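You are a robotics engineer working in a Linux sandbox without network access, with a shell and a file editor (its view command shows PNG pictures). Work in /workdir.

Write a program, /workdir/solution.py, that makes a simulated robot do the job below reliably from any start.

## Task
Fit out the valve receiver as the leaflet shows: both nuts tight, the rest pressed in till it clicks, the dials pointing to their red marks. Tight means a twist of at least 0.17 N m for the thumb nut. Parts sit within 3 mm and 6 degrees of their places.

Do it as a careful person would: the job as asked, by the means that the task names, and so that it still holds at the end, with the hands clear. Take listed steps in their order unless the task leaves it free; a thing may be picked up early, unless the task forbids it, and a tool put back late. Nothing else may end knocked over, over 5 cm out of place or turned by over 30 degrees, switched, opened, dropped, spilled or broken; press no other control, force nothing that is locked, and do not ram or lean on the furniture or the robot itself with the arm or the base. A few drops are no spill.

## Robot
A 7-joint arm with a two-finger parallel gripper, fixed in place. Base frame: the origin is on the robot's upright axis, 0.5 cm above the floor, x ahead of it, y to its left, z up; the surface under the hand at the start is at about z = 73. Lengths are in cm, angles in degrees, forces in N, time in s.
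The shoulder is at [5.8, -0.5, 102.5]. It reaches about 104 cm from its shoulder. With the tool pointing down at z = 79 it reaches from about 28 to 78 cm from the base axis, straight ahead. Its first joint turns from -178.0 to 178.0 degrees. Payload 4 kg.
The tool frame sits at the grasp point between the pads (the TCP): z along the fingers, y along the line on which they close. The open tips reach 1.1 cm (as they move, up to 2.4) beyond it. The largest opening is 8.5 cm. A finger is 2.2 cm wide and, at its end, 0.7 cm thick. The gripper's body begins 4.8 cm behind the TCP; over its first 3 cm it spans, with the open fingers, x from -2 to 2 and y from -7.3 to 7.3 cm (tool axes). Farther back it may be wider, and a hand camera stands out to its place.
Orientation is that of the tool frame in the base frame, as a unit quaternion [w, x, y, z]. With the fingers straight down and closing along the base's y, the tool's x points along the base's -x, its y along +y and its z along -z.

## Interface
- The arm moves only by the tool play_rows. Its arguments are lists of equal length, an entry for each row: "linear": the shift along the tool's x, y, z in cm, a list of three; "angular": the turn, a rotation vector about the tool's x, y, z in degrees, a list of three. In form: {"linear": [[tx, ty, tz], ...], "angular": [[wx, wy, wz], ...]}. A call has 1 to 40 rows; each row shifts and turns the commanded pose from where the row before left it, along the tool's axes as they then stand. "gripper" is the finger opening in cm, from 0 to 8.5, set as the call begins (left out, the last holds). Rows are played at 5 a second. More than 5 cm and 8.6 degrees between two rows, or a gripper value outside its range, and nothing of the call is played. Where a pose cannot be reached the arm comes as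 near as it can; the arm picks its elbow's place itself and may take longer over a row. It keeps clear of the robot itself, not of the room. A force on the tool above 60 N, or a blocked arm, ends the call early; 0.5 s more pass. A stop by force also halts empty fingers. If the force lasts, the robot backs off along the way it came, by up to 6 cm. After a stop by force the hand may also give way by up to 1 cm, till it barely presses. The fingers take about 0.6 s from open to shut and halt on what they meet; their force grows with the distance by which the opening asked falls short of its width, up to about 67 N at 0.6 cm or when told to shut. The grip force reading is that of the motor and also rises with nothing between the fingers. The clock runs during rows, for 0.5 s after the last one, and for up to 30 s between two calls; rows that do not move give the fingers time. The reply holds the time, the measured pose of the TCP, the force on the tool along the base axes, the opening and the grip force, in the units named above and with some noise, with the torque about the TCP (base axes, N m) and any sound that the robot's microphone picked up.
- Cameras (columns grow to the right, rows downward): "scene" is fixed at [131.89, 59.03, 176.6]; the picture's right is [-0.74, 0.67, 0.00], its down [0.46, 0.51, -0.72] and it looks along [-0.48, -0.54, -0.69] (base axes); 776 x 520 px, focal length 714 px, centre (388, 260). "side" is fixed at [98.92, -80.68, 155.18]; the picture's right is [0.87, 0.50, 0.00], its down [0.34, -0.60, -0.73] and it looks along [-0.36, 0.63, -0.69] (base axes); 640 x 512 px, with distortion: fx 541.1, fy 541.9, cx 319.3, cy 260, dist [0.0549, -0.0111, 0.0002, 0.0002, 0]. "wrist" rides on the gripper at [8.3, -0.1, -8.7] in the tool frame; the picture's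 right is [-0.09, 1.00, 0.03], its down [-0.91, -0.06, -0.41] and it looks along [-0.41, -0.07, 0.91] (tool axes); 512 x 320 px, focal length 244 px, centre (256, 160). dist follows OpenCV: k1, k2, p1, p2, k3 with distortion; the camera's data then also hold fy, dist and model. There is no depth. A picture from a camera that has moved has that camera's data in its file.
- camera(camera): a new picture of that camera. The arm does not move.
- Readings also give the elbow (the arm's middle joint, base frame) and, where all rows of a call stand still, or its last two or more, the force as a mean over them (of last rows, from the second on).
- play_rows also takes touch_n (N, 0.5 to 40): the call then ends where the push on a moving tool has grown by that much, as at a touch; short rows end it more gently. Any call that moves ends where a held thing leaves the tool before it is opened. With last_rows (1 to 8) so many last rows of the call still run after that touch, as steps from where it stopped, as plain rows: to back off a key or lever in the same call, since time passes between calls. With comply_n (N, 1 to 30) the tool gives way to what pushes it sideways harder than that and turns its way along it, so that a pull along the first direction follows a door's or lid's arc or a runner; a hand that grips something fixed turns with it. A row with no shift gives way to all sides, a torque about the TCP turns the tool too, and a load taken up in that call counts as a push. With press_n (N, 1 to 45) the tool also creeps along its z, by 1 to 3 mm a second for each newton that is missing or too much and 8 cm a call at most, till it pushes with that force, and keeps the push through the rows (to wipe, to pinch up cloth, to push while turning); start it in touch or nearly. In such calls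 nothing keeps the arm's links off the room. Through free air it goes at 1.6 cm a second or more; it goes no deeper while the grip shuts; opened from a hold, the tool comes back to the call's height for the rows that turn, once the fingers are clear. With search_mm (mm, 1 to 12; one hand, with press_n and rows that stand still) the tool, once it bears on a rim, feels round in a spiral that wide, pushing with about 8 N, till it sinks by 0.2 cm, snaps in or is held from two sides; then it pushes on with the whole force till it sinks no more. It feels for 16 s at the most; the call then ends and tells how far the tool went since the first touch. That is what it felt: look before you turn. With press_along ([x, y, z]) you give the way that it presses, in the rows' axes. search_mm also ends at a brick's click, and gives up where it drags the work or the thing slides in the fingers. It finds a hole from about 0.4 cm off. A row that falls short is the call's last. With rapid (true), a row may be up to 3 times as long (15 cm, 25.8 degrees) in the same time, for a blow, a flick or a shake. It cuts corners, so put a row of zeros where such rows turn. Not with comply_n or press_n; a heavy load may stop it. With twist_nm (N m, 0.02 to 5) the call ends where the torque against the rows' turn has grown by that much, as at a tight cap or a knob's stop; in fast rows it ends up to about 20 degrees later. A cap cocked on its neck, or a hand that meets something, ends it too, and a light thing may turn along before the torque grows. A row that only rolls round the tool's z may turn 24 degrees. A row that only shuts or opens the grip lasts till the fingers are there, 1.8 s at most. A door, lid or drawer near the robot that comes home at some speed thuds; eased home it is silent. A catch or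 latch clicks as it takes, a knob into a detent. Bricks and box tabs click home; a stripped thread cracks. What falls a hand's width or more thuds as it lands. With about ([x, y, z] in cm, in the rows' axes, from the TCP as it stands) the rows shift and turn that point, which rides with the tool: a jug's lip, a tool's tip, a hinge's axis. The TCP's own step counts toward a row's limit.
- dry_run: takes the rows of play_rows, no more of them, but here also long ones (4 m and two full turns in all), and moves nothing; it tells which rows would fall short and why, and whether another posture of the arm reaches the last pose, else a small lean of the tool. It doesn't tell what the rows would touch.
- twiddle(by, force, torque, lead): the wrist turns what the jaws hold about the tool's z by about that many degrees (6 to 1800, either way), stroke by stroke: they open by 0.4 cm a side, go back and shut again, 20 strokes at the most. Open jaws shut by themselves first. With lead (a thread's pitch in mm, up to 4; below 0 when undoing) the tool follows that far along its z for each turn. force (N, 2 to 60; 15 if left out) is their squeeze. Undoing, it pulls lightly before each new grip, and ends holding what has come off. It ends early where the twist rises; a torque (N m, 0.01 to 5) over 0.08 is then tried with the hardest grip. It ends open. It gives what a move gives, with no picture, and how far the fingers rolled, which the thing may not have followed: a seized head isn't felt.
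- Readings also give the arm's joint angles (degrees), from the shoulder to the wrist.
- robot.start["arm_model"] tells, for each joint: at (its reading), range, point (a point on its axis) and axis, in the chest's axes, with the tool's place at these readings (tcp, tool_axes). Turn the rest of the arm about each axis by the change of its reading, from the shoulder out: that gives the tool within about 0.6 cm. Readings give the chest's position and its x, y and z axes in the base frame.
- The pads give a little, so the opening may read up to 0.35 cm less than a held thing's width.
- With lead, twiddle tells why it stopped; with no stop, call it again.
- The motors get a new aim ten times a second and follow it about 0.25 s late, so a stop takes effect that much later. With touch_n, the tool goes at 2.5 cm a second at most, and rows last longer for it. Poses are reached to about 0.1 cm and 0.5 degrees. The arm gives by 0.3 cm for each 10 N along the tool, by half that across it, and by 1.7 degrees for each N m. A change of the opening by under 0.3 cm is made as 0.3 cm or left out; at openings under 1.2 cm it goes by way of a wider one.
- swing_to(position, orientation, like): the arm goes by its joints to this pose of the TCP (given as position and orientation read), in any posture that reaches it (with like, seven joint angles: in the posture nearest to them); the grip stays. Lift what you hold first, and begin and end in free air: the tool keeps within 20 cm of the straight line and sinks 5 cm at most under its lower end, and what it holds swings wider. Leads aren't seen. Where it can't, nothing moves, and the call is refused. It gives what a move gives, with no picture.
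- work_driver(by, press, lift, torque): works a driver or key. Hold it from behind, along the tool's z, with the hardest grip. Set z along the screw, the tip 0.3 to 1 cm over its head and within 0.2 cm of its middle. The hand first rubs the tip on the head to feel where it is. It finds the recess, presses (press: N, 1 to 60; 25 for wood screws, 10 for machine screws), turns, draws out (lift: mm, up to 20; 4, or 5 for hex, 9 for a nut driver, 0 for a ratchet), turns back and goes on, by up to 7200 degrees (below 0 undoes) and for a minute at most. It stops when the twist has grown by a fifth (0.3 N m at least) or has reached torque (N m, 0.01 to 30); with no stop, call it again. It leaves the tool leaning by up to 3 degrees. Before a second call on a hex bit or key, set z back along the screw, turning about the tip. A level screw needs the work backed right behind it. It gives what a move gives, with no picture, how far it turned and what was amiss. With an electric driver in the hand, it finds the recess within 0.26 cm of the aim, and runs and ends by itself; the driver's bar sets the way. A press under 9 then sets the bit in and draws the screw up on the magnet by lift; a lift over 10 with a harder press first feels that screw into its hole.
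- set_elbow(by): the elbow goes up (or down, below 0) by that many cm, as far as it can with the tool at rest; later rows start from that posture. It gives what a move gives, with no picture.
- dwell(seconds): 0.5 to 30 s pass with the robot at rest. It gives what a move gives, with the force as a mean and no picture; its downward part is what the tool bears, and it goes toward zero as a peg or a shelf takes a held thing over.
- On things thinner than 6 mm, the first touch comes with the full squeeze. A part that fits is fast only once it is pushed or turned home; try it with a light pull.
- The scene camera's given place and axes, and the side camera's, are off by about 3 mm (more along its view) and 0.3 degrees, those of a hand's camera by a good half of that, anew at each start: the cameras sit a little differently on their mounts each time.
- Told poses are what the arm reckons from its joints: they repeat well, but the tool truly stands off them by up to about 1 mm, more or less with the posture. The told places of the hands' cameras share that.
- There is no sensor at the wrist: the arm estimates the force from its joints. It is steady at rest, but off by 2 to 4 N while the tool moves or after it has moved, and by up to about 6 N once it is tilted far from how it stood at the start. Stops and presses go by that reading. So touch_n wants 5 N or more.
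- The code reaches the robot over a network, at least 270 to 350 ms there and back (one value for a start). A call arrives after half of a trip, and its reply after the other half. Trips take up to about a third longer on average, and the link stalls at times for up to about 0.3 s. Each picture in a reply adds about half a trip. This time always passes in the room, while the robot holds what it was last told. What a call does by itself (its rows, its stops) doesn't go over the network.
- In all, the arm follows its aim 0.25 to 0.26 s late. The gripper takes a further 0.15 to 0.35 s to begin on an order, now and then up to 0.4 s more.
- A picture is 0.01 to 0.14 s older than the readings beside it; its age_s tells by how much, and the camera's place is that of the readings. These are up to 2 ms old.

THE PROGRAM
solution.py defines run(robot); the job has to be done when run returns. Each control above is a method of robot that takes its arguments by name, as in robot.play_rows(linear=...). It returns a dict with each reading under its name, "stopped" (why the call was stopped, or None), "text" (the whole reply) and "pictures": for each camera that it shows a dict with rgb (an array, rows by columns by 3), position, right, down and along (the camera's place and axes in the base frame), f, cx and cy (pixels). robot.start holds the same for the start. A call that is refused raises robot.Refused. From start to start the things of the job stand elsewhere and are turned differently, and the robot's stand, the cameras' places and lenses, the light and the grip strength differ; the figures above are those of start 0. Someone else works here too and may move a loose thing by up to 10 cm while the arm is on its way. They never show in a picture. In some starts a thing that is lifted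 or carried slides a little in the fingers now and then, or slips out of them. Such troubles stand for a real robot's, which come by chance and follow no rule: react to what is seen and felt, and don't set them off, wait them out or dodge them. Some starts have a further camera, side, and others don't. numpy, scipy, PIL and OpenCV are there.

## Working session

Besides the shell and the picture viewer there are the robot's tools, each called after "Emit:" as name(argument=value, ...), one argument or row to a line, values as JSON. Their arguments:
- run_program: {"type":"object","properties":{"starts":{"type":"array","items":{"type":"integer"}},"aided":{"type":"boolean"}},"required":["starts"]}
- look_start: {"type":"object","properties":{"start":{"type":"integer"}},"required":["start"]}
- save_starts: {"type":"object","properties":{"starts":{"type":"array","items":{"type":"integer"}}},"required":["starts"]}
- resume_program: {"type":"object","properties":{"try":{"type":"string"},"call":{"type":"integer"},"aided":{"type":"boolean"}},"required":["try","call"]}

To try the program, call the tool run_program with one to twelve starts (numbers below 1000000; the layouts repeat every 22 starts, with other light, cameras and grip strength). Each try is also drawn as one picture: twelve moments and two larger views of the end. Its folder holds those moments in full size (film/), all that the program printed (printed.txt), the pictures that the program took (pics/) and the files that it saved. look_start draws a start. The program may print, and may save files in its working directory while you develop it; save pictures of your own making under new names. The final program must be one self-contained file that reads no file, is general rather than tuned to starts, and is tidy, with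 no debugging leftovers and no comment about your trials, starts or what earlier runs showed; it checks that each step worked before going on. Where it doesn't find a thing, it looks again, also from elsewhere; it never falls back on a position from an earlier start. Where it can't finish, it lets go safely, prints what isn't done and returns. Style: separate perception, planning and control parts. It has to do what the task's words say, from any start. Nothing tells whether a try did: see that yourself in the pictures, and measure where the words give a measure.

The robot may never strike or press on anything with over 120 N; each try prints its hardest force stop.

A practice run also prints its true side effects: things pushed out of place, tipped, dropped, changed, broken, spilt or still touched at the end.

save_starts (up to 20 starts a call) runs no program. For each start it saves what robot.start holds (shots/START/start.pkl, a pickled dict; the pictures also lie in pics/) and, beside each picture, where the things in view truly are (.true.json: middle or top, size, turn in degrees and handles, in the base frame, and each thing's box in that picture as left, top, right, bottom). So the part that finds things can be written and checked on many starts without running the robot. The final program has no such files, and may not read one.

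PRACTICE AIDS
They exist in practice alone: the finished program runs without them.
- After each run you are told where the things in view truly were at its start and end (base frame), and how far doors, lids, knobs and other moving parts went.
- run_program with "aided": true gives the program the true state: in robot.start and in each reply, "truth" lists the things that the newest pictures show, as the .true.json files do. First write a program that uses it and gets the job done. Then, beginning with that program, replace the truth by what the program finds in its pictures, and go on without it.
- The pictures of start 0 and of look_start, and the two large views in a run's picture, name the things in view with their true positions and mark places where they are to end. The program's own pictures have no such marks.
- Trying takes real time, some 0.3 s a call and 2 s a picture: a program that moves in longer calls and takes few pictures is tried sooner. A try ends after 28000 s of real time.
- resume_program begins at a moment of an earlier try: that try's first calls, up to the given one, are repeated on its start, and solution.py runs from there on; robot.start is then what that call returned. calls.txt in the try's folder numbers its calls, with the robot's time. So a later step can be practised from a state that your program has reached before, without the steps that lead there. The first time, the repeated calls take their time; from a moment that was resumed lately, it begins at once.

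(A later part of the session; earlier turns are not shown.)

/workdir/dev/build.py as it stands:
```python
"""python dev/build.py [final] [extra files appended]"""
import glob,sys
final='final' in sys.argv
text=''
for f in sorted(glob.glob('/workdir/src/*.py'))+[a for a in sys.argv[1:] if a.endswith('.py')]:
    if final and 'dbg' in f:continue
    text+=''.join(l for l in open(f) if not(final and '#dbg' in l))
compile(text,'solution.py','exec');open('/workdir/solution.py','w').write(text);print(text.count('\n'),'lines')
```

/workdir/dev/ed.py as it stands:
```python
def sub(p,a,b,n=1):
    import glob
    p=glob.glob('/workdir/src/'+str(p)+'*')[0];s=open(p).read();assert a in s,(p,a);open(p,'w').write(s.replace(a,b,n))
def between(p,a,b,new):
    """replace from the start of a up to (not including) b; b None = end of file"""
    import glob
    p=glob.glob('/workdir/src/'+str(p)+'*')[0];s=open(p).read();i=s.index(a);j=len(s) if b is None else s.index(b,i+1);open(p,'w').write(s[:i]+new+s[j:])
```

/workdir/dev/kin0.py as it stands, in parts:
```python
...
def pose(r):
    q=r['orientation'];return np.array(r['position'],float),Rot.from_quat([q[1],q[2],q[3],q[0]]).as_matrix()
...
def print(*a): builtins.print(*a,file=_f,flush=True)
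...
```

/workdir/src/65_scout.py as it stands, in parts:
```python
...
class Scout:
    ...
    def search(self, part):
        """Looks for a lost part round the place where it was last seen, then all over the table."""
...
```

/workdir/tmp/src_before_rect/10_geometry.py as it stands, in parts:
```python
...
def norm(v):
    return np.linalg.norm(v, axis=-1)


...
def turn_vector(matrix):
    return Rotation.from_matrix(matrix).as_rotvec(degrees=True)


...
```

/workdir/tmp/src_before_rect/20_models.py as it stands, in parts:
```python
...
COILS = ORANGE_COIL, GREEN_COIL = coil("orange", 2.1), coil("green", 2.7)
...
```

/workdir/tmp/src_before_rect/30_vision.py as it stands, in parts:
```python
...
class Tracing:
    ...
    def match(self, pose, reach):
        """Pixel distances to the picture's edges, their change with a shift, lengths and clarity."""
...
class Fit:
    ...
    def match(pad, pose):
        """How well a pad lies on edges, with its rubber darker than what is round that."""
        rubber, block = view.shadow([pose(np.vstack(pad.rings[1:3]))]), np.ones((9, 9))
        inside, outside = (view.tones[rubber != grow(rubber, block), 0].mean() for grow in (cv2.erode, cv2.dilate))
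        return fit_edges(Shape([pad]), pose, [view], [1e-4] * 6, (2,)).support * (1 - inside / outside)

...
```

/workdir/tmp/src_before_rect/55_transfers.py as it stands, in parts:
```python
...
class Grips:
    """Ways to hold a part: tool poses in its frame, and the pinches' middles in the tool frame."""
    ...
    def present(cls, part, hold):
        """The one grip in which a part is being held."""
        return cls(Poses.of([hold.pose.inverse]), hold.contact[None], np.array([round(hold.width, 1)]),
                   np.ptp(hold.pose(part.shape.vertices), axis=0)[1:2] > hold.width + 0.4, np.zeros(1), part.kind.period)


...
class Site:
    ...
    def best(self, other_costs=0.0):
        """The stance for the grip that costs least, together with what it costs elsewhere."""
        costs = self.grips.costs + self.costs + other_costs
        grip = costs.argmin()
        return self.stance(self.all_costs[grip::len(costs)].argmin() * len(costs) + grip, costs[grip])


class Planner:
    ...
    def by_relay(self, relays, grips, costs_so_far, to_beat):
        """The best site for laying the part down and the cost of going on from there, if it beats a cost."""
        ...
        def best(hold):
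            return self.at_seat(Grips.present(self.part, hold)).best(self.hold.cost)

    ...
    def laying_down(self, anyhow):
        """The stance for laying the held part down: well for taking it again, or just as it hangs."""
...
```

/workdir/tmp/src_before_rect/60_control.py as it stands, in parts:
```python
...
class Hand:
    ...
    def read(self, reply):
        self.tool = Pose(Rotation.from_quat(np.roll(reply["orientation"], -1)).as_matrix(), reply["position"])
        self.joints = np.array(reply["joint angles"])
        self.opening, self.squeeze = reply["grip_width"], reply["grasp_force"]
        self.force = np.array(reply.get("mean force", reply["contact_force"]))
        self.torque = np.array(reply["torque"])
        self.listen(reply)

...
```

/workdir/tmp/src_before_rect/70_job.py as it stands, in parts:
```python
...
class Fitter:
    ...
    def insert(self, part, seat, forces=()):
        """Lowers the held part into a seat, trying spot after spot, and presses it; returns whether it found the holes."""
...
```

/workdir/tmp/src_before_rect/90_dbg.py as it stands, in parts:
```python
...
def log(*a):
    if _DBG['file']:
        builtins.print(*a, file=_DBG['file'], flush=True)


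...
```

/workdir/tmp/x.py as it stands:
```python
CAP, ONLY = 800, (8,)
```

```bash
cd /workdir; cat dev/coilstat.py; python dev/coilstat.py 024 028 032 037 | cut -c1-260; sed -n '/^def coil/,/^def valve/p' src/20_models.py | head -50; grep -n "COILS\|coil" src/20_models.py
```

```text
import re,glob
for f in sorted(glob.glob('/workdir/runs/0*/log.txt')):
    run=int(f.split('/')[-2][:3])
    if run not in map(int,__import__("sys").argv[1:]):continue
    txt=open(f).read()
    for seg in re.split(r'\n(?===)',txt):
        if 'orange coil attempt' not in seg[:40]:continue
        m=re.search(r'plan (\w+) ([\d.]+) lean ([\d.]+) (\[.*?\]) ',seg);w=re.search(r'g ([\d.]+) ([\d.]+) q.*\nwidth ([\d.]+) for ([\d.]+)',seg)
        if not(m and w):continue
        sl='slipped' in seg
        where=''
        if sl:
            where='lift' if '_lifted' not in seg else 'press' if 'poke' in seg or '_seat' in seg else 'carry'
        print(f.split('/')[-2],m[1][:3],m[2],'lean',m[3],re.sub(' +',' ',m[4]),'w',w[3],w[4][:4],'F',w[2],'SLIP '+where if sl else '', 'SLID' if 'SLID' in seg else '','nohome' if 'not go home' in seg else '')
024_start71 rel 5.7 lean 12.0 [-0.4 -0. 2.17] w 3.75 4.0 F 44.8   
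024_start71 dir 2.8 lean 59.0 [-0.75 -0. 1.67] w 3.91 4.0 F 44.5   
024_start72 rel 4.6 lean 0.0 [0. 0. 1.92] w 3.88 4.0 F 87.4   
024_start72 dir 3.5 lean 46.0 [-0.75 -0. 1.92] w 3.88 4.0 F 87.0   
024_start74 rel 5.2 lean 28.0 [-0.75 -0. 2.14] w 4.18 4.2 F 85.5   
024_start74 dir 2.9 lean 44.0 [0.75 0. 1.89] w 4.18 4.2 F 85.2   
024_start76 rel 5.7 lean 15.0 [0.4 0. 2.16] w 3.97 4.1 F 78.6   
024_start76 dir 2.8 lean 50.0 [-0.75 -0. 1.91] w 4.0 4.1 F 78.3   
024_start77 dir 3.9 lean 25.0 [0.75 0. 2.13] w 4.14 4.3 F 39.8   
024_start81 rel 5.1 lean 15.0 [0.4 0. 2.17] w 3.87 4.0 F 81.8   
024_start81 dir 2.8 lean 50.0 [-0.75 -0. 1.92] w 3.87 4.0 F 80.5   
024_start82 dir 1.2 lean 24.0 [0. 0. 1.55] w 1.28 1.4 F 43.8   
024_start84 rel 5.4 lean 0.0 [0. 0. 1.71] w 4.12 5.3 F 87.0   
024_start84 dir 2.8 lean 57.0 [-0.75 -0. 1.89] w 4.17 4.2 F 85.9   
024_start85 rel 4.9 lean 5.0 [-0.4 -0. 1.91] w 4.09 4.1 F 90.7   
024_start85 dir 3.0 lean 44.0 [0.75 0. 1.91] w 4.09 4.1 F 91.8   
024_start86 dir 3.5 lean 34.0 [0.75 0. 1.66] w 4.0 4.1 F 73.6   
024_start87 dir 2.2 lean 48.0 [-0.4 -0. 1.64] w 4.08 4.2 F 81.2   
028_start100 dir 3.7 lean 25.0 [0.75 0. 1.92] w 3.87 4.0 F 19.9   
028_start101 rel 4.5 lean 8.0 [-0.4 -0. 1.91] w 3.99 4.1 F 17.9   
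028_start101 dir 2.6 lean 57.0 [-0.75 -0. 1.66] w 3.99 4.1 F 17.5   
028_start102 dir 2.7 lean 57.0 [-0.75 -0. 1.67] w 3.87 4.0 F 17.8   
028_start105 dir 3.0 lean 59.0 [-0.75 -0. 1.93] w 3.89 3.9 F 18.5   
028_start108 dir 3.8 lean 36.0 [0.75 0. 1.91] w 4.01 4.1 F 39.2   
028_start88 rel 4.5 lean 0.0 [0. 0. 1.89] w 4.12 4.2 F 21.5   
028_start88 dir 2.6 lean 57.0 [-0.75 -0. 1.64] w 4.12 4.2 F 21.1   
028_start89 rel 5.4 lean 30.0 [-0.75 -0. 1.92] w 3.96 4.0 F 20.4   
028_start89 dir 3.1 lean 44.0 [0.75 0. 1.92] w 3.96 4.0 F 20.2   
028_start90 dir 4.2 lean 45.0 [-0.75 -0. 2.14] w 4.12 4.2 F 18.3   
028_start91 rel 7.0 lean 0.0 [-0.75 -0. 1.91] w 4.04 4.1 F 17.0   
028_start91 rel 4.0 lean 44.0 [0.75 0. 1.91] w 4.04 4.1 F 16.2 SLIP lift  
028_start91 rel 4.1 lean 44.0 [-0.75 -0. 1.91] w 4.04 4.1 F 16.9   
028_start91 rel 6.8 lean 17.0 [0. 0. 1.91] w 4.04 4.1 F 17.0   
028_start91 rel 4.0 lean 44.0 [0.75 0. 1.91] w 4.04 4.1 F 17.0   
028_start91 dir 0.3 lean 0.0 [0. 0. 0.96] w 4.0 4.1 F 59.9   
028_start92 rel 6.5 lean 42.0 [0. 0. 1.03] w 5.92 5.9 F 47.6   
028_start92 dir 3.0 lean 46.0 [-0.75 -0. 1.92] w 3.92 4.0 F 23.8   
028_start95 rel 4.4 lean 11.0 [0.4 0. 1.91] w 4.05 4.1 F 15.1   
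028_start95 dir 2.8 lean 51.0 [-0.75 -0. 1.91] w 4.05 4.1 F 45.0   
028_start97 rel 6.3 lean 14.0 [0. 0. 1.79] w 5.13 6.1 F 16.2   
028_start97 dir 2.7 lean 57.0 [-0.75 -0. 1.64] w 4.07 4.2 F 16.3   
032_start54 rel 8.1 lean 15.0 [0.4 0. 2.16] w 3.88 4.1 F 28.7   
032_start54 rel 3.7 lean 57.0 [-0.75 -0. 1.66] w 4.0 4.1 F 40.3   
032_start54 dir 0.0 lean 0.0 [0. 0. 1.15] w 1.33 1.4 F 88.8   
032_start56 dir 7.1 lean 25.0 [0.75 0. 1.92] w 3.87 4.0 F 23.1   
032_start57 rel 6.7 lean 9.0 [0. 0. 1.91] w 4.0 4.1 F 18.2   
032_start57 rel 3.9 lean 57.0 [-0.75 -0. 1.91] w 4.0 4.1 F 17.6   
032_start57 dir 0.0 lean 0.0 [0. 0. 1.15] w 1.31 1.4 F 65.8   
032_start59 rel 9.1 lean 15.0 [0.4 0. 1.92] w 3.88 4.0 F 16.8   
032_start59 rel 5.4 lean 57.0 [-0.75 -0. 2.17] w 3.73 4.0 F 15.7   
032_start59 dir 0.6 lean 0.0 [0. 0. 1.55] w 1.32 1.4 F 58.4   
032_start61 rel 4.4 lean 57.0 [-0.75 -0. 1.92] w 3.89 4.0 F 16.5   
032_start61 dir 7.0 lean 57.0 [-0.75 -0. 2.17] w 3.89 4.0 F 17.0   
032_start62 rel 9.0 lean 0.0 [-0.4 -0. 1.71] w 5.36 5.3 F 19.7   
032_start62 rel 5.7 lean 57.0 [-0.75 -0. 1.64] w 3.97 4.2 F 21.6   
032_start62 dir 2.4 lean 0.0 [0.75 0. 1.85] w 1.4 1.4 F 18.3   
032_start63 rel 7.3 lean 6.0 [-0.4 -0. 1.91] w 4.07 4.1 F 15.7   
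032_start63 rel 4.5 lean 50.0 [-0.4 -0. 2.16] w 4.07 4.1 F 16.0 SLIP carry  
032_start63 dir 7.5 lean 25.0 [0.4 0. 2.16] w 4.07 4.1 F 15.9   
032_start64 dir 7.1 lean 34.0 [0.75 0. 1.91] w 4.0 4.1 F 24.6   
032_start66 rel 6.5 lean 0.0 [0. 0. 1.89] w 4.11 4.2 F 18.3   
032_start66 rel 3.7 lean 57.0 [-0.75 -0. 1.64] w 4.11 4.2 F 18.5   
032_start66 dir 0.0 lean 0.0 [0. 0. 1.15] w 1.4 1.4 F 39.4   
032_start67 rel 8.7 lean 15.0 [-0.4 -0. 1.92] w 3.96 4.0 F 17.0   
032_start67 rel 4.2 lean 57.0 [-0.75 -0. 1.67] w 3.96 4.0 F 17.3   
032_start67 dir 0.0 lean 0.0 [0. 0. 1.15] w 1.32 1.4 F 35.8   
032_start69 rel 7.8 lean 0.0 [-0.75 -0. 1.91] w 4.06 4.1 F 20.2   
032_start69 rel 4.2 lean 57.0 [-0.75 -0. 1.66] w 4.06 4.1 F 20.4   
032_start69 dir 0.0 lean 0.0 [0. 0. 1.15] w 1.36 1.4 F 72.3   
037_start310 rel 8.4 lean 19.0 [0. 0. 2.14] w 3.92 4.2 F 17.2 SLIP carry  
037_start310 rel 8.1 lean 15.0 [0.75 0. 1.89] w 4.12 4.2 F 17.4   
037_start310 rel 4.4 lean 57.0 [-0.75 -0. 2.14] w 4.12 4.2 F 17.3   
037_start310 dir 0.0 lean 0.0 [0. 0. 1.15] w 1.36 1.4 F 45.9   
037_start314 rel 8.0 lean 0.0 [0. 0. 1.92] w 3.88 4.0 F 23.0 SLIP carry  
037_start314 rel 8.1 lean 0.0 [-0.4 -0. 1.92] w 3.88 4.0 F 22.7   
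037_start314 rel 4.3 lean 57.0 [-0.75 -0. 1.92] w 3.88 4.0 F 23.1   
037_start314 rel 4.3 lean 57.0 [-0.4 -0. 1.92] w 3.88 4.0 F 23.2   
037_start314 rel 4.3 lean 57.0 [-0.75 -0. 1.92] w 3.88 4.0 F 23.1   
037_start314 rel 4.8 lean 57.0 [-0.75 -0. 1.92] w 3.88 4.0 F 22.8   
037_start314 rel 5.0 lean 57.0 [-0.75 -0. 1.92] w 3.88 4.0 F 23.2   
037_start314 rel 4.9 lean 57.0 [-0.75 -0. 2.17] w 3.88 4.0 F 46.8   
037_start314 rel 4.5 lean 57.0 [-0.75 -0. 1.92] w 3.88 4.0 F 46.8   
037_start314 rel 4.9 lean 57.0 [-0.75 -0. 2.17] w 3.88 4.0 F 46.5   
037_start314 rel 4.5 lean 57.0 [-0.4 -0. 1.92] w 3.88 4.0 F 46.8   
037_start323 rel 3.2 lean 33.0 [-0.4 -0. 1.74] w 3.26 3.4 F 39.5   
037_start323 rel 8.0 lean 0.0 [0.4 0. 1.92] w 3.87 4.0 F 18.2   
037_start323 rel 4.2 lean 57.0 [-0.75 -0. 1.92] w 3.87 4.0 F 18.5   
037_start323 rel 4.3 lean 57.0 [-0.75 -0. 1.92] w 3.87 4.0 F 18.7 SLIP carry  
037_start323 rel 3.7 lean 14.0 [0.4 0. 1.85] w 1.28 1.4 F 40.1   
037_start323 dir 0.4 lean 24.0 [0. 0. 1.15] w 1.31 1.4 F 39.2   
037_start336 rel 8.0 lean 9.0 [0. 0. 1.92] w 3.86 4.0 F 17.8   
037_start336 rel 4.5 lean 57.0 [-0.75 -0. 2.17] w 3.86 4.0 F 17.2   
037_start336 dir 0.0 lean 0.0 [0. 0. 1.15] w 1.29 1.4 F 62.6   
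def coil_solids(colour, radius):
    ring = lathe(colour, [(radius, -0.7), (radius, 0.7)], (0, 0, radius + 1), turn(X * 90), 32)
    eyes = [disc("hole", radius - 1.25, (0, -0.7 * side, radius + 1), turn(X * 90 * side)) for side in (1, -1)]
    return [ring, box("brown", (2.9, 1.4, 1.25))] + eyes + pins(TWO_PINS)


def condenser_solids():
    def ring(x, y, bevel, z):
        half = np.array([[x, y - bevel, z], [x - bevel, y, z], [bevel - x, y, z], [-x, y - bevel, z]])
        return np.vstack([half, half * [-1, -1, 1]])

    rings = [ring(1.24, 0.55, 0.01, 0), ring(1.38, 0.69, 0.14, 0.14), ring(1.38, 0.69, 0.14, 2.45), ring(1.24, 0.55, 0.01, 2.59)]
    return [Solid(rings, "blue")] + pins(TWO_PINS)


def pilot_solids():
    profile = [(0.7, 0), (0.7, 1.27), (0.8, 1.86), (0.6, 2.55), (0.25, 2.77)]
    return [lathe(["brass"] + ["amber"] * 3, profile)] + pins(ONE_PIN)


def nut_solids():
    return [lathe("brass", [(0.75, 0), (0.75, 0.5), (1.21, 0.63), (1.21, 1.78)]),
            disc("hole", 0.22, (0, 0, 1.78)), disc("hole", 0.22, (0, 0, 0), turn(X * 180))]


def dial_solids():
    return [lathe("brown", [(2.48, 0), (2.48, 0.12), (1.35, 0.5), (1.15, 2.12)], sides=32),
            box("white", (1.15, 0.27, 0.004), (0.54, 0, 2.17)),
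            box("white", (1.05, 0.27, 0.004), (1.98, 0, 0.45), turn(Y * 10))]


def transformer_solids():
    return [box("steel", (2.6, 12.38, 0.36)), box("black", (4.12, 1.74, 3.82), (0, 0, 0.36)),
            box("yellow", (2.74, 3.14, 2.05), (0, 0, 1.26))] + [disc("hole", 0.28, (0, y, 0.36)) for y in (-5, 5)]


def horn_solids():
    """The horn's mouth opens along +x; each station is (x, z, bend, radius)."""
    stations = [(0, 1.4, 0, 0.71), (0, 3, 2, 0.71), (0.18, 4.3, 20, 0.81), (0.76, 5.35, 45, 0.93),
                (1.45, 5.83, 60, 1.09), (2.4, 6.13, 72, 1.36), (3.6, 6.24, 86, 1.89), (4.5, 6.27, 90, 2.51),
                (5.3, 6.27, 90, 3.72), (5.41, 6.27, 90, 3.87), (5.52, 6.27, 90, 3.9), (5.53, 6.27, 90, 3.8)]
    rings = [Pose(turn(Y * bend), (x, 0, z))(circle(radius, 24)) for x, z, bend, radius in stations]
    neck = Solid(rings, ["maroon"] * 8 + ["brass"] * 2 + ["maroon"])
    return [neck, lathe("brass", [(1.08, 0), (1.08, 1.4)]), box("brass", (1.14, 1.14, 1.35), (0, 0, -1.35))]


@dataclass
class Pinch:
    """A place where the pads can hold a part, and the lines along which they get a firm hold there."""
    point: np.ndarray
115:def coil_solids(colour, radius):
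193:def coil(colour, radius):
194:    return Kind(f"{colour} coil", coil_solids(colour, radius), [colour], 180, [X * 90, Y * 80], [],
212:COILS = ORANGE_COIL, GREEN_COIL = coil("orange", 2.1), coil("green", 2.7)
230:    *[((CONDENSER, *COILS), (x, y, 1.2))
```

```bash
cd /workdir; cat src/60_control.py
```

```text
# ======================================================================================
# Control: moving the hand
# ======================================================================================


class Trouble(Exception):
    """A step that did not work."""


class Slip(Trouble):
    """A part has left the fingers."""


class Impasse(Trouble):
    """A step that is unlikely to work when it is simply tried again."""


def rows_between(start, goal, step, angle):
    """The shifts and turns, in the tool's axes, of rows that lead evenly from one pose to another."""
    spin = turn_vector(start.R.T @ goal.R)
    count = int(max(norm(goal.t - start.t) / step, norm(spin) / angle)) + 1
    return [((goal.t - start.t) / count @ start.R @ R, spin / count)
            for R in turn(np.outer(np.arange(count) / count, spin))]


STILL = (0 * Z, 0 * Z)
SLACK = 5        # N; a grip force below this holds nothing
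TIGHT = 0.2      # N m; what is asked of a nut, and a margin for the reading
THREAD = 2600    # more than the turn that runs a nut down its stud


class Hand:
    """The robot's controls, and what it last reported."""

    def __init__(self, robot):
        self.robot, self.arm = robot, Arm(robot.start)
        self.part = self.hold = None
        self.clicked = False
        self.read(robot.start)
        told = self.tool.inverse @ View(self.picture("wrist")).camera
        self.mount = Mount(told, told)

    def read(self, reply):
        self.tool = Pose(Rotation.from_quat(np.roll(reply["orientation"], -1)).as_matrix(), reply["position"])
        self.joints = np.array(reply["joint angles"])
        self.opening, self.squeeze = reply["grip_width"], reply["grasp_force"]
        self.force = np.array(reply.get("mean force", reply["contact_force"]))
        self.torque = np.array(reply["torque"])
        self.listen(reply)

    def note(self, reply):
        """Takes in the reply to a move and checks the hold; returns why the move was stopped, or an empty text."""
        self.read(reply)
        if self.hold:
            part = self.part
            part.pose = self.tool @ self.hold.pose
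            if self.opening < 0.5:
                part.last_seen, part.pose = (part.last_seen + 3 * part.middle) / 4, None
                part.home, self.part, self.hold = self.clicked, None, None
                raise Slip("it slipped out of the fingers")
            if self.squeeze < SLACK:
                self.grip(0)
            part.last_seen = part.middle
        return reply.get("stopped") or ""

    def listen(self, reply):
        self.clicked |= any(sound in str(reply.get("heard")) for sound in ("snap", "click"))

    def picture(self, camera):
        reply = self.robot.camera(camera=camera)
        self.listen(reply)
        return reply["pictures"][camera]

    def look(self):
        return View(self.picture("wrist"), self.mount, self.opening)

    def play(self, rows, **options):
        """Plays rows; returns why they were stopped, or an empty text."""
        options = {name: np.asarray(value).tolist() for name, value in options.items()}
        for begin in range(0, len(rows), 40):
            linear, angular = np.swapaxes(rows[begin:begin + 40], 0, 1).tolist()
            try:
                reply = self.robot.play_rows(linear=linear, angular=angular, **options)
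            except self.robot.Refused as refusal:
                raise Trouble(f"a move was refused: {refusal}") from None
            if stopped := self.note(reply):
                return stopped
        return ""

    def move(self, goal, step=3.0, angle=8.0, **options):
        """Moves straight to a pose. A stop for a thing that has left the fingers is no reason to stay."""
        for _ in range(3):
            stopped = self.play(rows_between(self.tool, goal, step, angle), **options)
            if "left the tool" not in stopped:
                break
        return stopped

    def feel_to(self, goal, step, force):
        """Moves to a pose unless something is in the way; returns whether it got there."""
        return not self.move(goal, step, touch_n=force) or norm(goal.t - self.tool.t) < step

    def grip(self, opening):
        self.play([STILL] * 2, gripper=np.clip(opening, 0, 8.5))

    def clasp(self, width):
        """Closes the fingers on something of about this width, but no harder than is needed to carry it."""
        for opening in np.arange(width - 0.3, 0.1, -0.31):
            self.grip(opening)
            if self.squeeze > 3 * SLACK:
                break

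    def release(self, stance=None):
        """Opens the fingers as far as the stance allows and draws them off the part."""
        self.part = self.hold = None
        self.grip(stance.opening if stance else self.opening + 1)
        if stance and stance.back:
            self.move(backed(self.tool, stance.back), 1.0)
        self.move(self.tool.shifted(way_out(self.tool) * HOVER), 1.0)

    def reach_in(self, tool, back):
        """Brings the open fingers from above round a part; returns whether they got there."""
        return all(self.feel_to(backed(tool, distance), 0.4, 7) for distance in sorted({back, 0}, reverse=True))

    def orbit(self, centre, angle, step, **options):
        """Turns about the z axis of a pose in the tool frame."""
        count = int(abs(angle) / step - 0.01) + 1
        return self.play([(0 * Z, centre.axis * angle / count)] * count, about=centre.t, **options)

    def moment(self, point):
        """The torque on the tool, in the base's axes, about a point in the tool frame."""
        return self.torque - np.cross(self.tool.R @ point, self.force) / 100

    def wind(self, start, stance, span, step, limit):
        """Gives a nut one clockwise stroke and goes back to the start; returns the angle and the twist that the nut bore."""
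        centre = stance.hold.pose
        self.grip(0)
        if abs(self.opening - stance.hold.width) > 0.5:
            raise Trouble("it is not between the fingers")
        if self.orbit(centre, -span, step, twist_nm=limit):
            self.orbit(centre, -4, 2)
        loaded = self.moment(centre.t)
        self.grip(stance.opening)
        borne = (loaded - self.moment(centre.t)) @ (self.tool @ centre).axis
        turned = wrap(heading(((self.tool @ centre).inverse @ start @ centre).R[:, 0]) - 90) + 90
        log('NUT turned %.0f borne %.2f' % (turned, borne), (start @ centre).inverse((self.tool @ centre).t))  #dbg
        self.orbit(centre, turned, 20, rapid=True)
        if norm(self.tool.t - start.t) > 0.04:
            self.move(start)
        return turned, borne

    def screw_down(self, start, stance, span):
        """Turns a nut stroke by stroke; returns whether it came to a halt and bore the full twist again and again."""
        limit, total, borne, proofs = 0.25, 0, 0, []
        for _ in range(80):
            turned, borne = self.wind(start, stance, span, 4 if proofs or borne > TIGHT else 8, limit)
            total += turned
            if borne > TIGHT and (turned < min(span, 30) or total > THREAD):
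                proofs.append(min(borne, 0.5))
            elif turned >= min(span - 2, 30):
                proofs.clear()
            if borne <= TIGHT and turned < span - 2:
                limit = min(limit + 0.05, 0.5)
            if sum(proofs) > 0.8 or total > THREAD + 700:
                break
        return sum(proofs) > 0.8

    def swing(self, joints, halvings=3):
        """Goes to a posture by the joints; in shorter legs where the robot finds no way, and at last by rows."""
        goal = self.arm.chain(joints[None])[2][0]
        try:
            stopped = self.note(self.robot.swing_to(
                position=goal.t.tolist(), like=joints.tolist(),
                orientation=np.roll(Rotation.from_matrix(goal.R).as_quat(), 1).tolist()))
        except self.robot.Refused:
            if halvings:
                self.swing((self.joints + joints) / 2, halvings - 1)
                return self.swing(joints, halvings - 1)
            log('!swing by rows')  #dbg
            stopped = self.move(goal)
        if "left the tool" in stopped and halvings:
            self.swing(joints, halvings - 1)
        elif stopped:
            raise Trouble(f"the arm was stopped on its way: {stopped}")

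    def travel(self, room, goal, wrist_way):
        """Goes up as far as needed, swings over the goal and comes down to it, feeling its way."""
        load = self.hold.pose(self.part.shape.skin(0.8)[0]) if self.hold else np.empty((0, 3))
        for _ in range(4):
            route = room.route(self.tool, self.joints, goal, wrist_way, self.opening, load)
            if route and norm(route[0].t - self.tool.t) < 0.5:
                break
            self.move(route[0] if route else self.arm.raised(self.tool, 5))
        else:
            raise Trouble("no clear way for the arm")
        for joints in room.swing_legs(self.joints, route[1]):
            self.swing(joints)
        if norm(goal.t - self.tool.t) > 0.5 and not self.feel_to(goal, 1.0, 12):
            self.move(self.arm.raised(self.tool, HOVER))
            raise Trouble("the hand was stopped on its way down")


class Press:
    """A push along the z axis of a pose.

    The arm gives under the load, so it is led the other way by as much. It turns with a part that binds in its seat.
    Offsets are pairs of a shift and a turn.
    """

    def __init__(self, hand, place):
        self.hand, self.place, self.start = hand, place, hand.tool
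        self.foot, self.axis = hand.tool.inverse(place.t), place.axis @ hand.tool.R
        self.idle_force, self.idle_moment = hand.force, hand.moment(self.foot)
        self.sideways = np.eye(3) - np.outer(place.axis, place.axis)
        self.give = np.array([0.008 * unit((place.t - hand.arm.shoulder) @ self.sideways), 0 * Z])    # per N
        self.force, (self.lead, self.eased) = 0, np.zeros((2, 2, 3))

    def offset(self):
        tool = self.hand.tool
        return np.array([(tool(self.foot) - self.place.t) @ self.sideways, turn_vector(tool.R @ self.start.R.T)])

    def bear(self, force, rows=(STILL,) * 3):
        """Pushes with a force; past what the robot can keep up by itself, by aiming deeper. A stop takes the push off."""
        lead = self.eased - self.give * force
        step, options = (lead - self.lead) / 3 @ self.hand.tool.R, dict(press_n=force, press_along=-self.axis)
        if force > 45:
            step[0], options = step[0] - self.axis * 0.085 * (force - self.force) / 3, {}
        stopped = self.hand.play([step] * 3 + list(rows), about=self.foot, **options)
        self.force, self.lead = (0, self.offset()) if stopped else (force, lead)

    def measure_give(self):
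        shift = 0.035 * (self.hand.force - self.idle_force)
        given = (self.offset() - [shift, 0 * Z] - self.lead) @ self.sideways
        self.give = np.clip(given / self.force, [[-0.025], [-0.12]], [[0.025], [0.12]])

    def ease(self):
        """Lets the next push turn the way that the part is being twisted or tilted; returns whether it is twisted."""
        moment = self.hand.moment(self.foot) - self.idle_moment
        twist, tilt = moment @ self.place.axis, moment @ self.sideways
        binds = abs(twist) > 0.28
        self.eased[1] += binds * np.clip(5 * twist, -2.5, 2.5) * self.place.axis
        self.eased[1] += np.clip(5 * (norm(tilt) - 0.3), 0, 1.5) * unit(tilt)
        log('moment', moment, 'eased', self.eased[1])  #dbg
        return binds

    def wiggle(self, angle):
        """Presses lightly and turns to and fro, so that pins on the rims of their holes slide in."""
        rows = [(0 * Z, self.axis * angle / 3 * way) for way in np.repeat([1, -1, -1, 1, 0] if angle else [0], 3)]
        for _ in range(3):
            self.bear(14, rows)
            if self.hand.clicked or not self.ease():
                break
        self.place = Pose(self.place.R, self.hand.tool(self.foot))

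    def drive(self, forces):
        """Presses with one force after the other until there is a click, and eases off again."""
        hand = self.hand
        for force in (force for force in forces if force >= self.force):
            if hand.clicked or self.place.inverse(hand.tool(self.foot))[2] < -2:
                break
            for stage in [*range(self.force + 15, force - 14, 15), force]:
                self.bear(stage)
            if self.force and not hand.clicked:
                self.measure_give()
                self.ease()
            log('pressed', force, self.place.inverse(hand.tool(self.foot)), self.offset()[1], hand.force - self.idle_force, 'lead', self.lead.ravel())  #dbg
        if self.force:
            self.bear(3)
        log('CLICK' if hand.clicked else 'NO CLICK', self.place.inverse(hand.tool(self.foot)), self.offset()[1])  #dbg
```

```bash
cd /workdir; cat > dev/slipstat.py <<'EOF'
import re,glob,sys,collections
C=collections.Counter();S=collections.Counter()
for f in sorted(glob.glob('/workdir/runs/0*/log.txt')):
    run=int(f.split('/')[-2][:3])
    if run<int(sys.argv[1]):continue
    for seg in re.split(r'\n(?=plan )',open(f).read())[1:]:
        seg=re.split(r'\n(?===)',seg)[0]
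        m=re.match(r'plan (\w+) ([\d.]+) lean ([\d.]+) (\[.*?\]) [\d.]+ ([a-z ]+?) back',seg);w=re.search(r'g ([\d.]+) ([\d.]+) q.*\nwidth ([\d.]+) for ([\d.]+)',seg)
        if not(m and w):continue
        key=(m[5],'soft' if float(w[2])<30 else 'hard');C[key]+=1
        if 'slipped' in seg:
            S[key]+=1;where='lift' if '_lifted' not in seg else 'press' if 'poke' in seg or '_seat' in seg else 'carry'
            print(f.split('/')[-2],m[5],m[1][:3],m[2],'lean',m[3],re.sub(' +',' ',m[4]),'w',w[3],w[4][:4],'F',w[2],where)
for k in sorted(C):print(k,S[k],C[k])
EOF
python dev/slipstat.py 18; grep -c slipped runs/029*/printed.txt runs/030*/printed.txt runs/033*/printed.txt | grep -v ':0'; grep -h slipped runs/029*/printed.txt runs/030*/printed.txt | sort | uniq -c
```

```text
018_start17 condenser dir 2.9 lean 45.0 [0.75 0. 2.3 ] w 2.6 2.6 F 81.1 carry
018_start17 condenser dir 3.7 lean 25.0 [0. 0. 2.3] w 2.6 2.6 F 81.5 carry
018_start17 condenser dir 5.7 lean 12.0 [0. 0. 2.55] w 2.65 2.6 F 82.2 carry
018_start19 condenser dir 3.2 lean 37.0 [0.75 0. 2.3 ] w 2.76 2.7 F 73.3 carry
021_start24 condenser rel 5.6 lean 14.0 [0. 0. 2.51] w 1.44 3.1 F 52.9 lift
021_start24 condenser dir 3.4 lean 44.0 [0. 0. 2.54] w 2.72 2.8 F 53.1 carry
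021_start24 orange coil dir 3.6 lean 44.0 [-0.75 -0. 2.14] w 4.12 4.2 F 52.5 carry
021_start26 orange coil rel 6.4 lean 19.0 [-0.75 -0. 2.17] w 3.71 4.0 F 45.4 lift
021_start28 orange coil dir 3.4 lean 47.0 [-0.75 -0. 1.67] w 3.88 4.0 F 44.9 carry
021_start37 condenser dir 3.2 lean 37.0 [-0.75 -0. 2.3 ] w 2.59 2.6 F 35.0 carry
021_start37 dial dir 0.1 lean 0.0 [0. 0. 1.51] w 2.55 2.5 F 34.9 carry
021_start39 condenser rel 5.6 lean 14.0 [0. 0. 2.52] w 1.2 3.0 F 72.2 lift
021_start53 orange coil dir 3.3 lean 59.0 [-0.75 -0. 2.16] w 4.07 4.1 F 87.2 carry
024_start76 transformer dir 0.8 lean 0.0 [0. 0. 2.01] w 3.04 3.1 F 79.3 carry
024_start76 thumb nut dir 0.1 lean 5.0 [0. 0. 1.51] w 2.43 2.4 F 79.9 lift
024_start77 pilot light dir 4.5 lean 21.0 [0.75 0. 2.34] w 1.52 1.6 F 40.5 press
024_start85 green coil dir 0.3 lean 0.0 [0. 0. 1.85] w 1.35 1.4 F 91.1 carry
024_start86 red valve dir 1.8 lean 53.0 [0. 0. 1.98] w 3.35 3.5 F 73.5 carry
028_start100 transformer dir 0.0 lean 0.0 [0. 0. 0.98] w 3.87 3.9 F 41.6 carry
028_start101 condenser dir 2.5 lean 50.0 [-0.75 -0. 2.05] w 2.7 2.7 F 18.2 carry
028_start101 pilot light rel 3.9 lean 10.0 [0. 0. 2.09] w 1.48 1.6 F 17.2 lift
028_start101 red valve dir 2.6 lean 52.0 [0. 0. 1.98] w 3.38 3.5 F 17.3 press
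028_start91 transformer dir 1.1 lean 0.0 [0. 0. 1.46] w 3.08 3.1 F 59.2 lift
028_start91 thumb nut dir 2.2 lean 21.0 [-0.4 -0. 2.06] w 2.41 2.4 F 16.8 carry
028_start91 orange coil rel 4.0 lean 44.0 [0.75 0. 1.91] w 4.04 4.1 F 16.2 lift
028_start91 red valve dir 2.2 lean 45.0 [0.4 0. 1.98] w 3.41 3.5 F 17.5 carry
028_start92 transformer dir 0.0 lean 0.0 [0. 0. 0.98] w 3.92 3.9 F 86.2 carry
028_start92 transformer dir 0.1 lean 12.0 [0. 0. 0.98] w 3.92 3.9 F 85.9 carry
028_start92 condenser dir 2.6 lean 57.0 [-0.75 -0. 2.05] w 2.59 2.6 F 16.5 carry
032_start63 orange coil rel 4.5 lean 50.0 [-0.4 -0. 2.16] w 4.07 4.1 F 16.0 carry
037_start310 orange coil rel 8.4 lean 19.0 [0. 0. 2.14] w 3.92 4.2 F 17.2 carry
037_start314 orange coil rel 8.0 lean 0.0 [0. 0. 1.92] w 3.88 4.0 F 23.0 carry
037_start323 orange coil rel 4.3 lean 57.0 [-0.75 -0. 1.92] w 3.87 4.0 F 18.7 carry
('condenser', 'hard') 8 173
('condenser', 'soft') 2 53
('dial', 'hard') 1 93
('gold valve', 'hard') 0 54
('gold valve', 'soft') 0 2
('green coil', 'hard') 1 66
('green coil', 'soft') 0 1
('horn', 'hard') 0 56
('orange coil', 'hard') 4 78
('orange coil', 'soft') 5 55
('pilot light', 'hard') 1 69
('pilot light', 'soft') 1 17
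('red valve', 'hard') 1 70
('red valve', 'soft') 2 11
('silver valve', 'hard') 0 66
('silver valve', 'soft') 0 6
('thumb nut', 'hard') 1 96
('thumb nut', 'soft') 1 9
('transformer', 'hard') 5 54
runs/030_start132017/printed.txt:3
runs/030_start154018/printed.txt:1
runs/030_start198020/printed.txt:1
runs/030_start22007/printed.txt:2
runs/030_start44009/printed.txt:1
runs/033_start310/printed.txt:8
runs/033_start314/printed.txt:5
runs/033_start319/printed.txt:1
runs/033_start323/printed.txt:4
runs/033_start324/printed.txt:2
      1 Setback with the condenser: it slipped out of the fingers.
      2 Setback with the horn: it slipped out of the fingers.
      3 Setback with the orange coil: it slipped out of the fingers.
      1 Setback with the pilot light: it slipped out of the fingers.
      1 Setback with the red valve: it slipped out of the fingers.
```

```bash
cd /workdir; grep -n -B14 -A2 "TROUBLE it slipped" runs/037_start314/log.txt runs/037_start310/log.txt runs/037_start323/log.txt | cut -d/ -f3- | cut -c1-230
```

```text
log.txt-52-   . 55 94.7 play_ {'n': 3, 'd': [-0.13, -4.09, -4.38]} p [68.5, 15.52, 86.18] F [1.4, -0.5, -0.8] T [0.03, 0.21, -0.15] g 5.81 0.0 q [-6, 57, 0, 65, -46, 69, 23] 
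log.txt-53-   . 56 100.7 swing {} p [69.41, 19.67, 88.71] F [0.9, 0.4, 0.9] T [-0.07, 0.29, -0.14] g 5.85 0.1 q [17, 57, 0, 43, 0, 80, 122] 
log.txt-54-   . 57 105.2 play_ {'n': 10, 'd': [0.04, -0.03, 9.06], 'touch_n': 12} p [69.35, 19.69, 79.59] F [-0.1, -0.8, 0.5] T [-0.07, 0.01, 0.03] g 5.81 0.0 q [17, 62, -1, 50, 1, 68, 121] 
log.txt-55-hover shift [0.04 0.02 0.01]
log.txt-56-d003_hover_orangecoil q 0.62 true-est [ 0.11 -0.18  0.07] tilt 91/90 yaw -131.0/49
log.txt-57-   . 59 108.1 play_ {'n': 8, 'd': [-0.01, 0.01, 2.95], 'touch_n': 7} p [69.42, 19.66, 76.61] F [0.5, -0.7, 0.7] T [0.02, 0.1, -0.11] g 5.81 0.1 q [18, 64, 1, 51, -1, 65, 123] 
log.txt-58-   . 60 110.0 play_ {'n': 2, 'd': [0.0, 0.0, 0.0], 'gripper': 3.7} p [69.41, 19.67, 76.62] F [0.68, -0.57, 0.66] T [0.02, 0.09, -0.11] g 3.88 23.0 q [18, 64, 1, 51, -1, 65, 123] 
log.txt-59-width 3.88 for 4.0 arrived True
log.txt-60-   . 61 112.3 play_ {'n': 7, 'd': [-0.01, 0.0, -3.0], 'touch_n': 25} p [69.4, 19.66, 79.61] F [0.6, 1.3, -0.1] T [-0.26, 0.18, -0.19] g 3.88 22.3 q [17, 62, 1, 50, -1, 68, 123] 
log.txt-61-hold q 0.38 [-0.01  0.    0.  ] [-0.34 -0.5   0.28] other 0.38 [-0.05 -0.    0.03] [-0.54 -0.27  0.3 ] 
log.txt-62-d004_lifted_orangecoil q 0.32 true-est [ 0.13 -0.2  -0.03] tilt 90/91 yaw -131.0/49
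log.txt-63-laying 0.1   [71.69 16.16 74.67] [ 0. -1.  0.]
log.txt-64-   . 63 115.9 play_ {'n': 3, 'd': [-0.01, 0.0, -6.0]} p [69.32, 19.74, 85.66] F [0.9, -0.4, 0.7] T [0.03, 0.19, -0.13] g 3.69 1.1 q [17, 58, 0, 47, 0, 75, 122] {'stopped': 'stopped in row 3: the held thing left the tool
log.txt-65-   . 64 117.6 play_ {'n': 2, 'd': [0.0, 0.0, 0.0], 'gripper': 0.0} p [69.31, 19.73, 85.71] F [0.47, -0.82, 0.82] T [0.1, 0.15, -0.1] g 0.0 68.7 q [17, 58, 0, 47, 0, 75, 122] 
log.txt:66:TROUBLE it slipped out of the fingers
log.txt-67-== orange coil attempt 2 call 64 t 118 cpu 23 wall 136
log.txt-68-   . 65 119.0 play_ {'n': 2, 'd': [-0.02, 0.01, -3.0]} p [69.33, 19.71, 88.71] F [0.0, -0.6, 1.3] T [-0.06, 0.07, -0.15] g 0.0 68.5 q [17, 57, 0, 44, 0, 79, 122] 
--
log.txt-55-hover shift [ 0.02 -0.   -0.  ]
log.txt-56-d003_hover_orangecoil q 0.97 true-est [-0.11 -0.06 -0.01] tilt 87/86 yaw 173.0/173
log.txt-57-   . 59 109.3 play_ {'n': 8, 'd': [-0.02, -0.07, 3.02], 'touch_n': 7} p [59.8, -27.49, 77.52] F [0.1, -0.6, 0.6] T [-0.03, -0.04, 0.2] g 6.0 0.1 q [-26, 47, 1, 95, 2, 19, -93] 
log.txt-58-   . 60 110.9 play_ {'n': 2, 'd': [0.0, 0.0, 0.0], 'gripper': 3.9} p [59.89, -27.42, 77.57] F [-0.08, -0.55, 0.55] T [-0.04, -0.07, 0.14] g 3.92 0.1 q [-26, 47, 1, 95, 2, 19, -93] 
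log.txt-59-   . 61 112.7 play_ {'n': 2, 'd': [0.0, 0.0, 0.0], 'gripper': 3.59} p [59.88, -27.42, 77.57] F [-0.22, -0.71, 0.57] T [-0.03, -0.08, 0.14] g 3.92 17.2 q [-26, 47, 1, 95, 2, 19, -93] 
log.txt-60-width 3.92 for 4.2 arrived True
log.txt-61-   . 62 115.3 play_ {'n': 7, 'd': [0.04, -0.99, -2.83], 'touch_n': 25} p [59.85, -27.47, 80.58] F [1.4, -0.1, 0.1] T [-0.06, 0.12, -0.01] g 3.92 17.0 q [-26, 44, 1, 94, 2, 23, -93] 
log.txt-62-hold q 0.70 [ 0.16 -0.01  0.06] [0.82 0.96 2.27] other 0.69 [ 0.15 -0.03  0.1 ] [1.35 1.28 2.5 ] 
log.txt-63-d004_lifted_orangecoil q 0.65 true-est [-0.04 -0.09 -0.03] tilt 87/87 yaw 171.0/171
log.txt-64-laying 0.1   [73.71 21.72 74.03] [0. 1. 0.]
log.txt-65-   . 64 119.3 play_ {'n': 3, 'd': [0.08, -1.98, -5.66]} p [59.82, -27.52, 86.58] F [1.6, -0.9, -1.1] T [-0.06, 0.19, 0.01] g 3.92 16.6 q [-26, 38, 1, 91, 1, 32, -92] 
log.txt-66-   . 65 128.2 swing {} p [73.47, 18.25, 88.07] F [0.6, -1.2, 1.3] T [0.04, -0.05, 0.1] g 3.92 17.2 q [11, 58, -1, 44, -8, 72, 63] 
log.txt-67-   . 66 129.7 play_ {'n': 9, 'd': [-1.73, -0.12, 8.81], 'touch_n': 12} p [73.51, 18.23, 86.37] F [0.6, -2.3, 1.9] T [0.18, 0.06, 0.26] g 3.6 0.1 q [10, 59, -1, 45, -8, 70, 63] {'stopped': 'stopped in row 2: the held thi
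log.txt-68-   . 67 131.6 play_ {'n': 2, 'd': [0.0, 0.0, 0.0], 'gripper': 0.0} p [73.52, 18.22, 86.37] F [0.64, -2.29, 1.87] T [0.17, 0.07, 0.26] g 0.0 36.8 q [10, 59, -1, 46, -8, 70, 63] 
log.txt:69:TROUBLE it slipped out of the fingers
log.txt-70-== orange coil attempt 2 call 67 t 132 cpu 26 wall 161
log.txt-71-   . 68 133.1 play_ {'n': 2, 'd': [0.57, 0.06, -2.94]} p [73.47, 18.22, 89.41] F [0.1, -1.1, -0.1] T [-0.02, 0.03, 0.11] g 0.0 36.9 q [10, 57, -1, 43, -8, 74, 63] 
--
log.txt-187-   . 142 328.6 play_ {'n': 3, 'd': [-1.47, 2.73, -5.14]} p [72.23, -11.21, 87.03] F [-0.6, -3.6, -0.9] T [0.14, -0.11, 0.24] g 5.79 0.1 q [2, 49, 0, 74, 38, 49, 33] 
log.txt-188-   . 143 334.5 swing {} p [72.31, -13.45, 85.28] F [-0.5, -2.2, -2.8] T [0.17, -0.22, 0.23] g 5.79 0.0 q [-32, 53, -1, 92, 91, -48, -44] 
log.txt-189-   . 144 337.7 play_ {'n': 6, 'd': [-5.04, 0.0, 3.22], 'touch_n': 12} p [72.28, -13.49, 79.27] F [-1.2, -0.9, -1.7] T [0.0, -0.16, 0.22] g 5.79 0.0 q [-32, 60, -1, 90, 87, -48, -36] 
log.txt-190-hover shift [0.03 0.04 0.02]
log.txt-191-d014_hover_orangecoil q 0.98 true-est [ 0.09  0.12 -0.02] tilt 91/90 yaw -58.0/-58
log.txt-192-   . 146 340.7 play_ {'n': 8, 'd': [-2.5, -0.02, 1.65], 'touch_n': 7} p [72.29, -13.47, 76.28] F [-1.1, -0.4, -2.0] T [0.03, -0.22, 0.15] g 5.79 0.1 q [-33, 64, -2, 90, 84, -48, -31] 
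log.txt-193-   . 147 342.3 play_ {'n': 2, 'd': [0.0, 0.0, 0.0], 'gripper': 3.7} p [72.29, -13.46, 76.32] F [-1.04, -0.52, -1.98] T [0.03, -0.23, 0.16] g 3.87 18.7 q [-33, 64, -2, 90, 84, -48, -31] 
log.txt-194-width 3.87 for 4.0 arrived True
log.txt-195-   . 148 344.5 play_ {'n': 7, 'd': [2.53, -0.0, -1.6], 'touch_n': 25} p [72.26, -13.48, 79.31] F [-1.6, -1.3, -3.2] T [0.12, -0.33, -0.06] g 3.87 19.0 q [-33, 60, -2, 91, 86, -48, -35] 
log.txt-196-hold q 0.87 [-0.02 -0.02 -0.01] [-0.14  1.47 -0.38] other 0.87 [-0.05 -0.02  0.03] [-0.06  1.98 -0.43] 
log.txt-197-d015_lifted_orangecoil q 0.91 true-est [ 0.12  0.1  -0.1 ] tilt 91/92 yaw -58.0/-58
log.txt-198-laying 1.8   [45.04 67.01 74.5 ] [0. 1. 0.]
log.txt-199-   . 150 348.6 play_ {'n': 5, 'd': [10.98, -0.0, -6.95]} p [72.37, -13.47, 92.24] F [-3.3, -1.5, -2.9] T [0.05, -0.51, 0.02] g 3.71 0.0 q [-31, 46, 1, 90, 97, -50, -54] {'stopped': 'stopped in row 5: the held thing lef
log.txt-200-   . 151 350.2 play_ {'n': 2, 'd': [0.0, 0.0, 0.0], 'gripper': 0.0} p [72.37, -13.47, 92.26] F [-2.91, -1.37, -3.31] T [0.09, -0.53, 0.05] g 0.0 30.5 q [-31, 46, 1, 90, 97, -50, -54] 
log.txt:201:TROUBLE it slipped out of the fingers
log.txt-202-== orange coil attempt 10 call 151 t 350 cpu 70 wall 386
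log.txt-203-   . 152 352.6 swing {} p [66.75, -15.1, 89.68] F [0.0, -1.2, -1.7] T [0.07, -0.05, 0.09] g 0.0 30.5 q [-25, 37, 1, 97, 123, -30, -74] 
```

```bash
cd /workdir && python - <<'EOF'
import sys,re;sys.path.insert(0,'dev')
from ed import sub
sub('55','product((0.6, 0.35, 0.1),','product((0.6, 0.48, 0.35, 0.1),')
sub('55','costs + 2 * np.maximum(0.3 - gaps, 0)','costs + np.maximum(0.3 - gaps, 0)')
sub('55','''RIM_COST = 3.5     # of pressing a coil that is held by its rim, about which it can swing''',
 '''RIM_COST = 3.5     # of pressing a stiff coil once more by its rim, about which it can swing''')
sub('55','RIM_COST * (self.part.kind in COILS) * (grips','RIM_COST * (self.part.kind in COILS and self.part.presses > 0) * (grips')
sub('55','''    def seating(self, taken):''','''    def is_as_planned(self, taken):
        """Whether the part sits in the hand much as it was meant to."""
        change = self.hold.pose @ taken.hold.pose.inverse
        return norm(change(self.hold.contact) - self.hold.contact) < 0.4 and norm(turn_vector(change.R)) < 6

    def seating(self, taken):''')
sub('55','''        stance, change = best(self.hold), self.hold.pose @ taken.hold.pose.inverse
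''','''        stance = best(self.hold)
''')
sub('55','''        as_planned = norm(change(self.hold.contact) - self.hold.contact) < 0.4 and norm(turn_vector(change.R)) < 6
        return best(taken.hold) if as_planned and not stance else stance
''','''        return best(taken.hold) if self.is_as_planned(taken) and not stance else stance
''')
sub('55','''    def laying_down(self, anyhow):''','''    def laying_down(self, taken, anyhow):''')
sub('55','''                if site := self.by_relay(raised, Grips.present(self.part, self.hold), np.zeros(1), np.inf)[0]:
                    return site.best()
''','''                site, cost = self.by_relay(raised, Grips.present(self.part, self.hold), np.zeros(1), np.inf)
                if self.is_as_planned(taken):
                    site = self.by_relay(holders, Grips.present(self.part, taken.hold), np.zeros(1), cost - 1)[0] or site
                if site:
                    return site.best()
''')
sub('70','laying_down(anyhow)','laying_down(taken, anyhow)')
EOF
cat dev/coilplan.py
```

```text
from lib import *
import lib
run=int(sys.argv[1])
for s in starts_of(run):
    out=[]
    for key in('inspect_orangecoil','inspect_greencoil'):
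        R=[r for r in records(run,s) if key in r['name']]
        if not R:continue
        r=R[0];B=bench_of(r['state']);p=B.parts[r['part']];arm=Arm({'chest position':r['state']['shoulder']-6*X})
        if not p.pose:continue
        route=[];t0=time.process_time()
        for leg in range(4):
            st=Planner(arm,B,p).taking()
            if not st:route.append('NONE');break
            w='rim' if st.hold.width>3 else 'face';d=tip_reach(st.hold.width)-st.hold.contact[2]
            p.pose=st.part;P=Planner(arm,B,p,st.hold)
            if P.seating(st):route.append(f'{w}(d{d:.1f})>seat {st.cost:.1f}');break
            l=P.laying_down(False)
            if not l:route.append(f'{w}>NOWHERE');break
            route.append(f"{w}(d{d:.1f})>{'holder' if B.holder_at(p.kind,l.part) else 'ground'} {st.cost:.1f}");p.pose=l.part
        out.append(key[8]+': '+', '.join(route))
    print(run,s,' | '.join(out),flush=True)
```

```bash
cd /workdir && python - <<'EOF'
import sys,re;sys.path.insert(0,'dev')
from ed import sub
sub('55','''        costs = [self.site(pose, self.firm, wanted=wanted).best(onward).cost for pose in poses]
''','''        costs = [self.site(pose, self.firm, wanted=wanted).best(onward).cost + norm(pose.t - self.part.pose.t) / 100
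                 for pose in poses]
''')
EOF
cd dev; sed -i 's/laying_down(False)/laying_down(st,False)/; s/d{d:.1f}/d{d:.2f}/g' coilplan.py; python coilplan.py 32 & python coilplan.py 37;python coilplan.py 28; wait
```

```text
32 54 o: rim(d0.10)>ground 6.2, rim(d0.48)>seat 2.7 | g: face(d0.90)>seat 0.1
37 310 o: rim(d0.10)>ground 5.8, rim(d0.48)>seat 2.7
32 56 o: rim(d0.35)>seat 3.6 | g: face(d0.60)>seat 0.3
37 314 o: rim(d0.35)>ground 4.4, rim(d0.35)>seat 3.0
32 57 o: rim(d0.48)>ground 4.2, rim(d0.48)>seat 2.7 | g: face(d0.60)>seat 0.3
37 323 o: NONE
32 59 o: NONE | g: face(d1.30)>seat 0.0
37 336 o: rim(d0.48)>ground 4.4, rim(d0.35)>seat 2.9
37 345 
32 61 o: rim(d0.48)>seat 2.6 | g: face(d0.60)>seat 0.7
28 88 g: face(d1.30)>seat 0.0
28 89 o: rim(d0.35)>ground 5.4, rim(d0.35)>seat 3.2 | g: face(d0.60)>seat 0.3
32 62 o: rim(d0.35)>ground 5.6, rim(d0.48)>seat 2.8 | g: face(d0.90)>seat 0.1
28 90 o: rim(d0.10)>seat 4.1 | g: face(d0.90)>seat 0.1
32 63 o: rim(d0.48)>ground 5.7, rim(d0.48)>seat 3.8 | g: face(d0.90)>seat 0.1
32 64 o: rim(d0.35)>seat 3.6 | g: face(d0.60)>seat 0.4
32 66 o: rim(d0.35)>seat 4.1 | g: face(d0.90)>seat 0.1
28 91 o: rim(d0.60)>ground 9.4, rim(d0.90)>seat 1.9 | g: face(d1.30)>seat 0.0
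32 67 o: rim(d0.35)>ground 5.4, rim(d0.35)>seat 3.3 | g: face(d0.60)>seat 0.3
32 69 o: rim(d0.48)>ground 4.8, rim(d0.48)>seat 2.6 | g: face(d0.90)>seat 0.1
28 92 o: rim(d0.90)>ground 6.7, rim(d0.35)>ground 5.2, rim(d0.35)>seat 2.9 | g: face(d0.60)>seat 0.7
28 95 o: rim(d0.35)>ground 4.3, rim(d0.48)>seat 2.6 | g: face(d1.30)>seat 0.4
28 97 o: rim(d0.10)>ground 6.2, rim(d0.48)>seat 2.7 | g: face(d0.60)>seat 0.3
28 100 o: rim(d0.48)>seat 3.6 | g: face(d0.60)>seat 0.3
28 101 o: rim(d0.48)>ground 4.3, rim(d0.48)>seat 2.7 | g: face(d0.60)>seat 0.3
28 102 o: rim(d0.60)>seat 2.5 | g: face(d0.60)>seat 0.5
28 105 o: rim(d0.48)>seat 2.8 | g: face(d0.60)>seat 0.6
28 108 o: rim(d0.35)>seat 3.8 | g: face(d0.60)>seat 0.5
```

```bash
cd /workdir; grep -n "TROUBLE\|^plan\|^==" runs/032_start59/log.txt | head -12; echo "CAP, ONLY = 900, (3,4,7,8)" > tmp/x.py; python dev/build.py tmp/x.py; python dev/lint.py
```

```text
38:== orange coil attempt 1 call 46 t 61 cpu 16 wall 82
52:TROUBLE there is no way to take it
53:== green coil attempt 1 call 52 t 91 cpu 28 wall 125
63:plan direct 0.0 lean 0.0 [0.   0.   1.15] 3.2 green coil back 0.0
116:== orange coil attempt 4 call 85 t 180 cpu 31 wall 243
131:plan relay 9.1 lean 15.0 [0.4  0.   1.92] 4.9 orange coil back 0.0
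151:== orange coil attempt 5 call 108 t 234 cpu 38 wall 296
162:plan relay 5.4 lean 57.0 [-0.75 -0.    2.17] 5.8 orange coil back 0.0
196:== orange coil attempt 6 call 139 t 302 cpu 43 wall 365
208:plan direct 0.6 lean 0.0 [0.   0.   1.55] 3.2 orange coil back 0.0
2947 lines
unused import os
odd attrs {'play_rows', 'equations', 'swing_to', 'print', 'time', 'process_time', 'query'}
long lines [2849, 2861, 2875, 2878, 2885, 2890, 2895, 2898, 2903, 2916, 2936, 2940, 2944]
```

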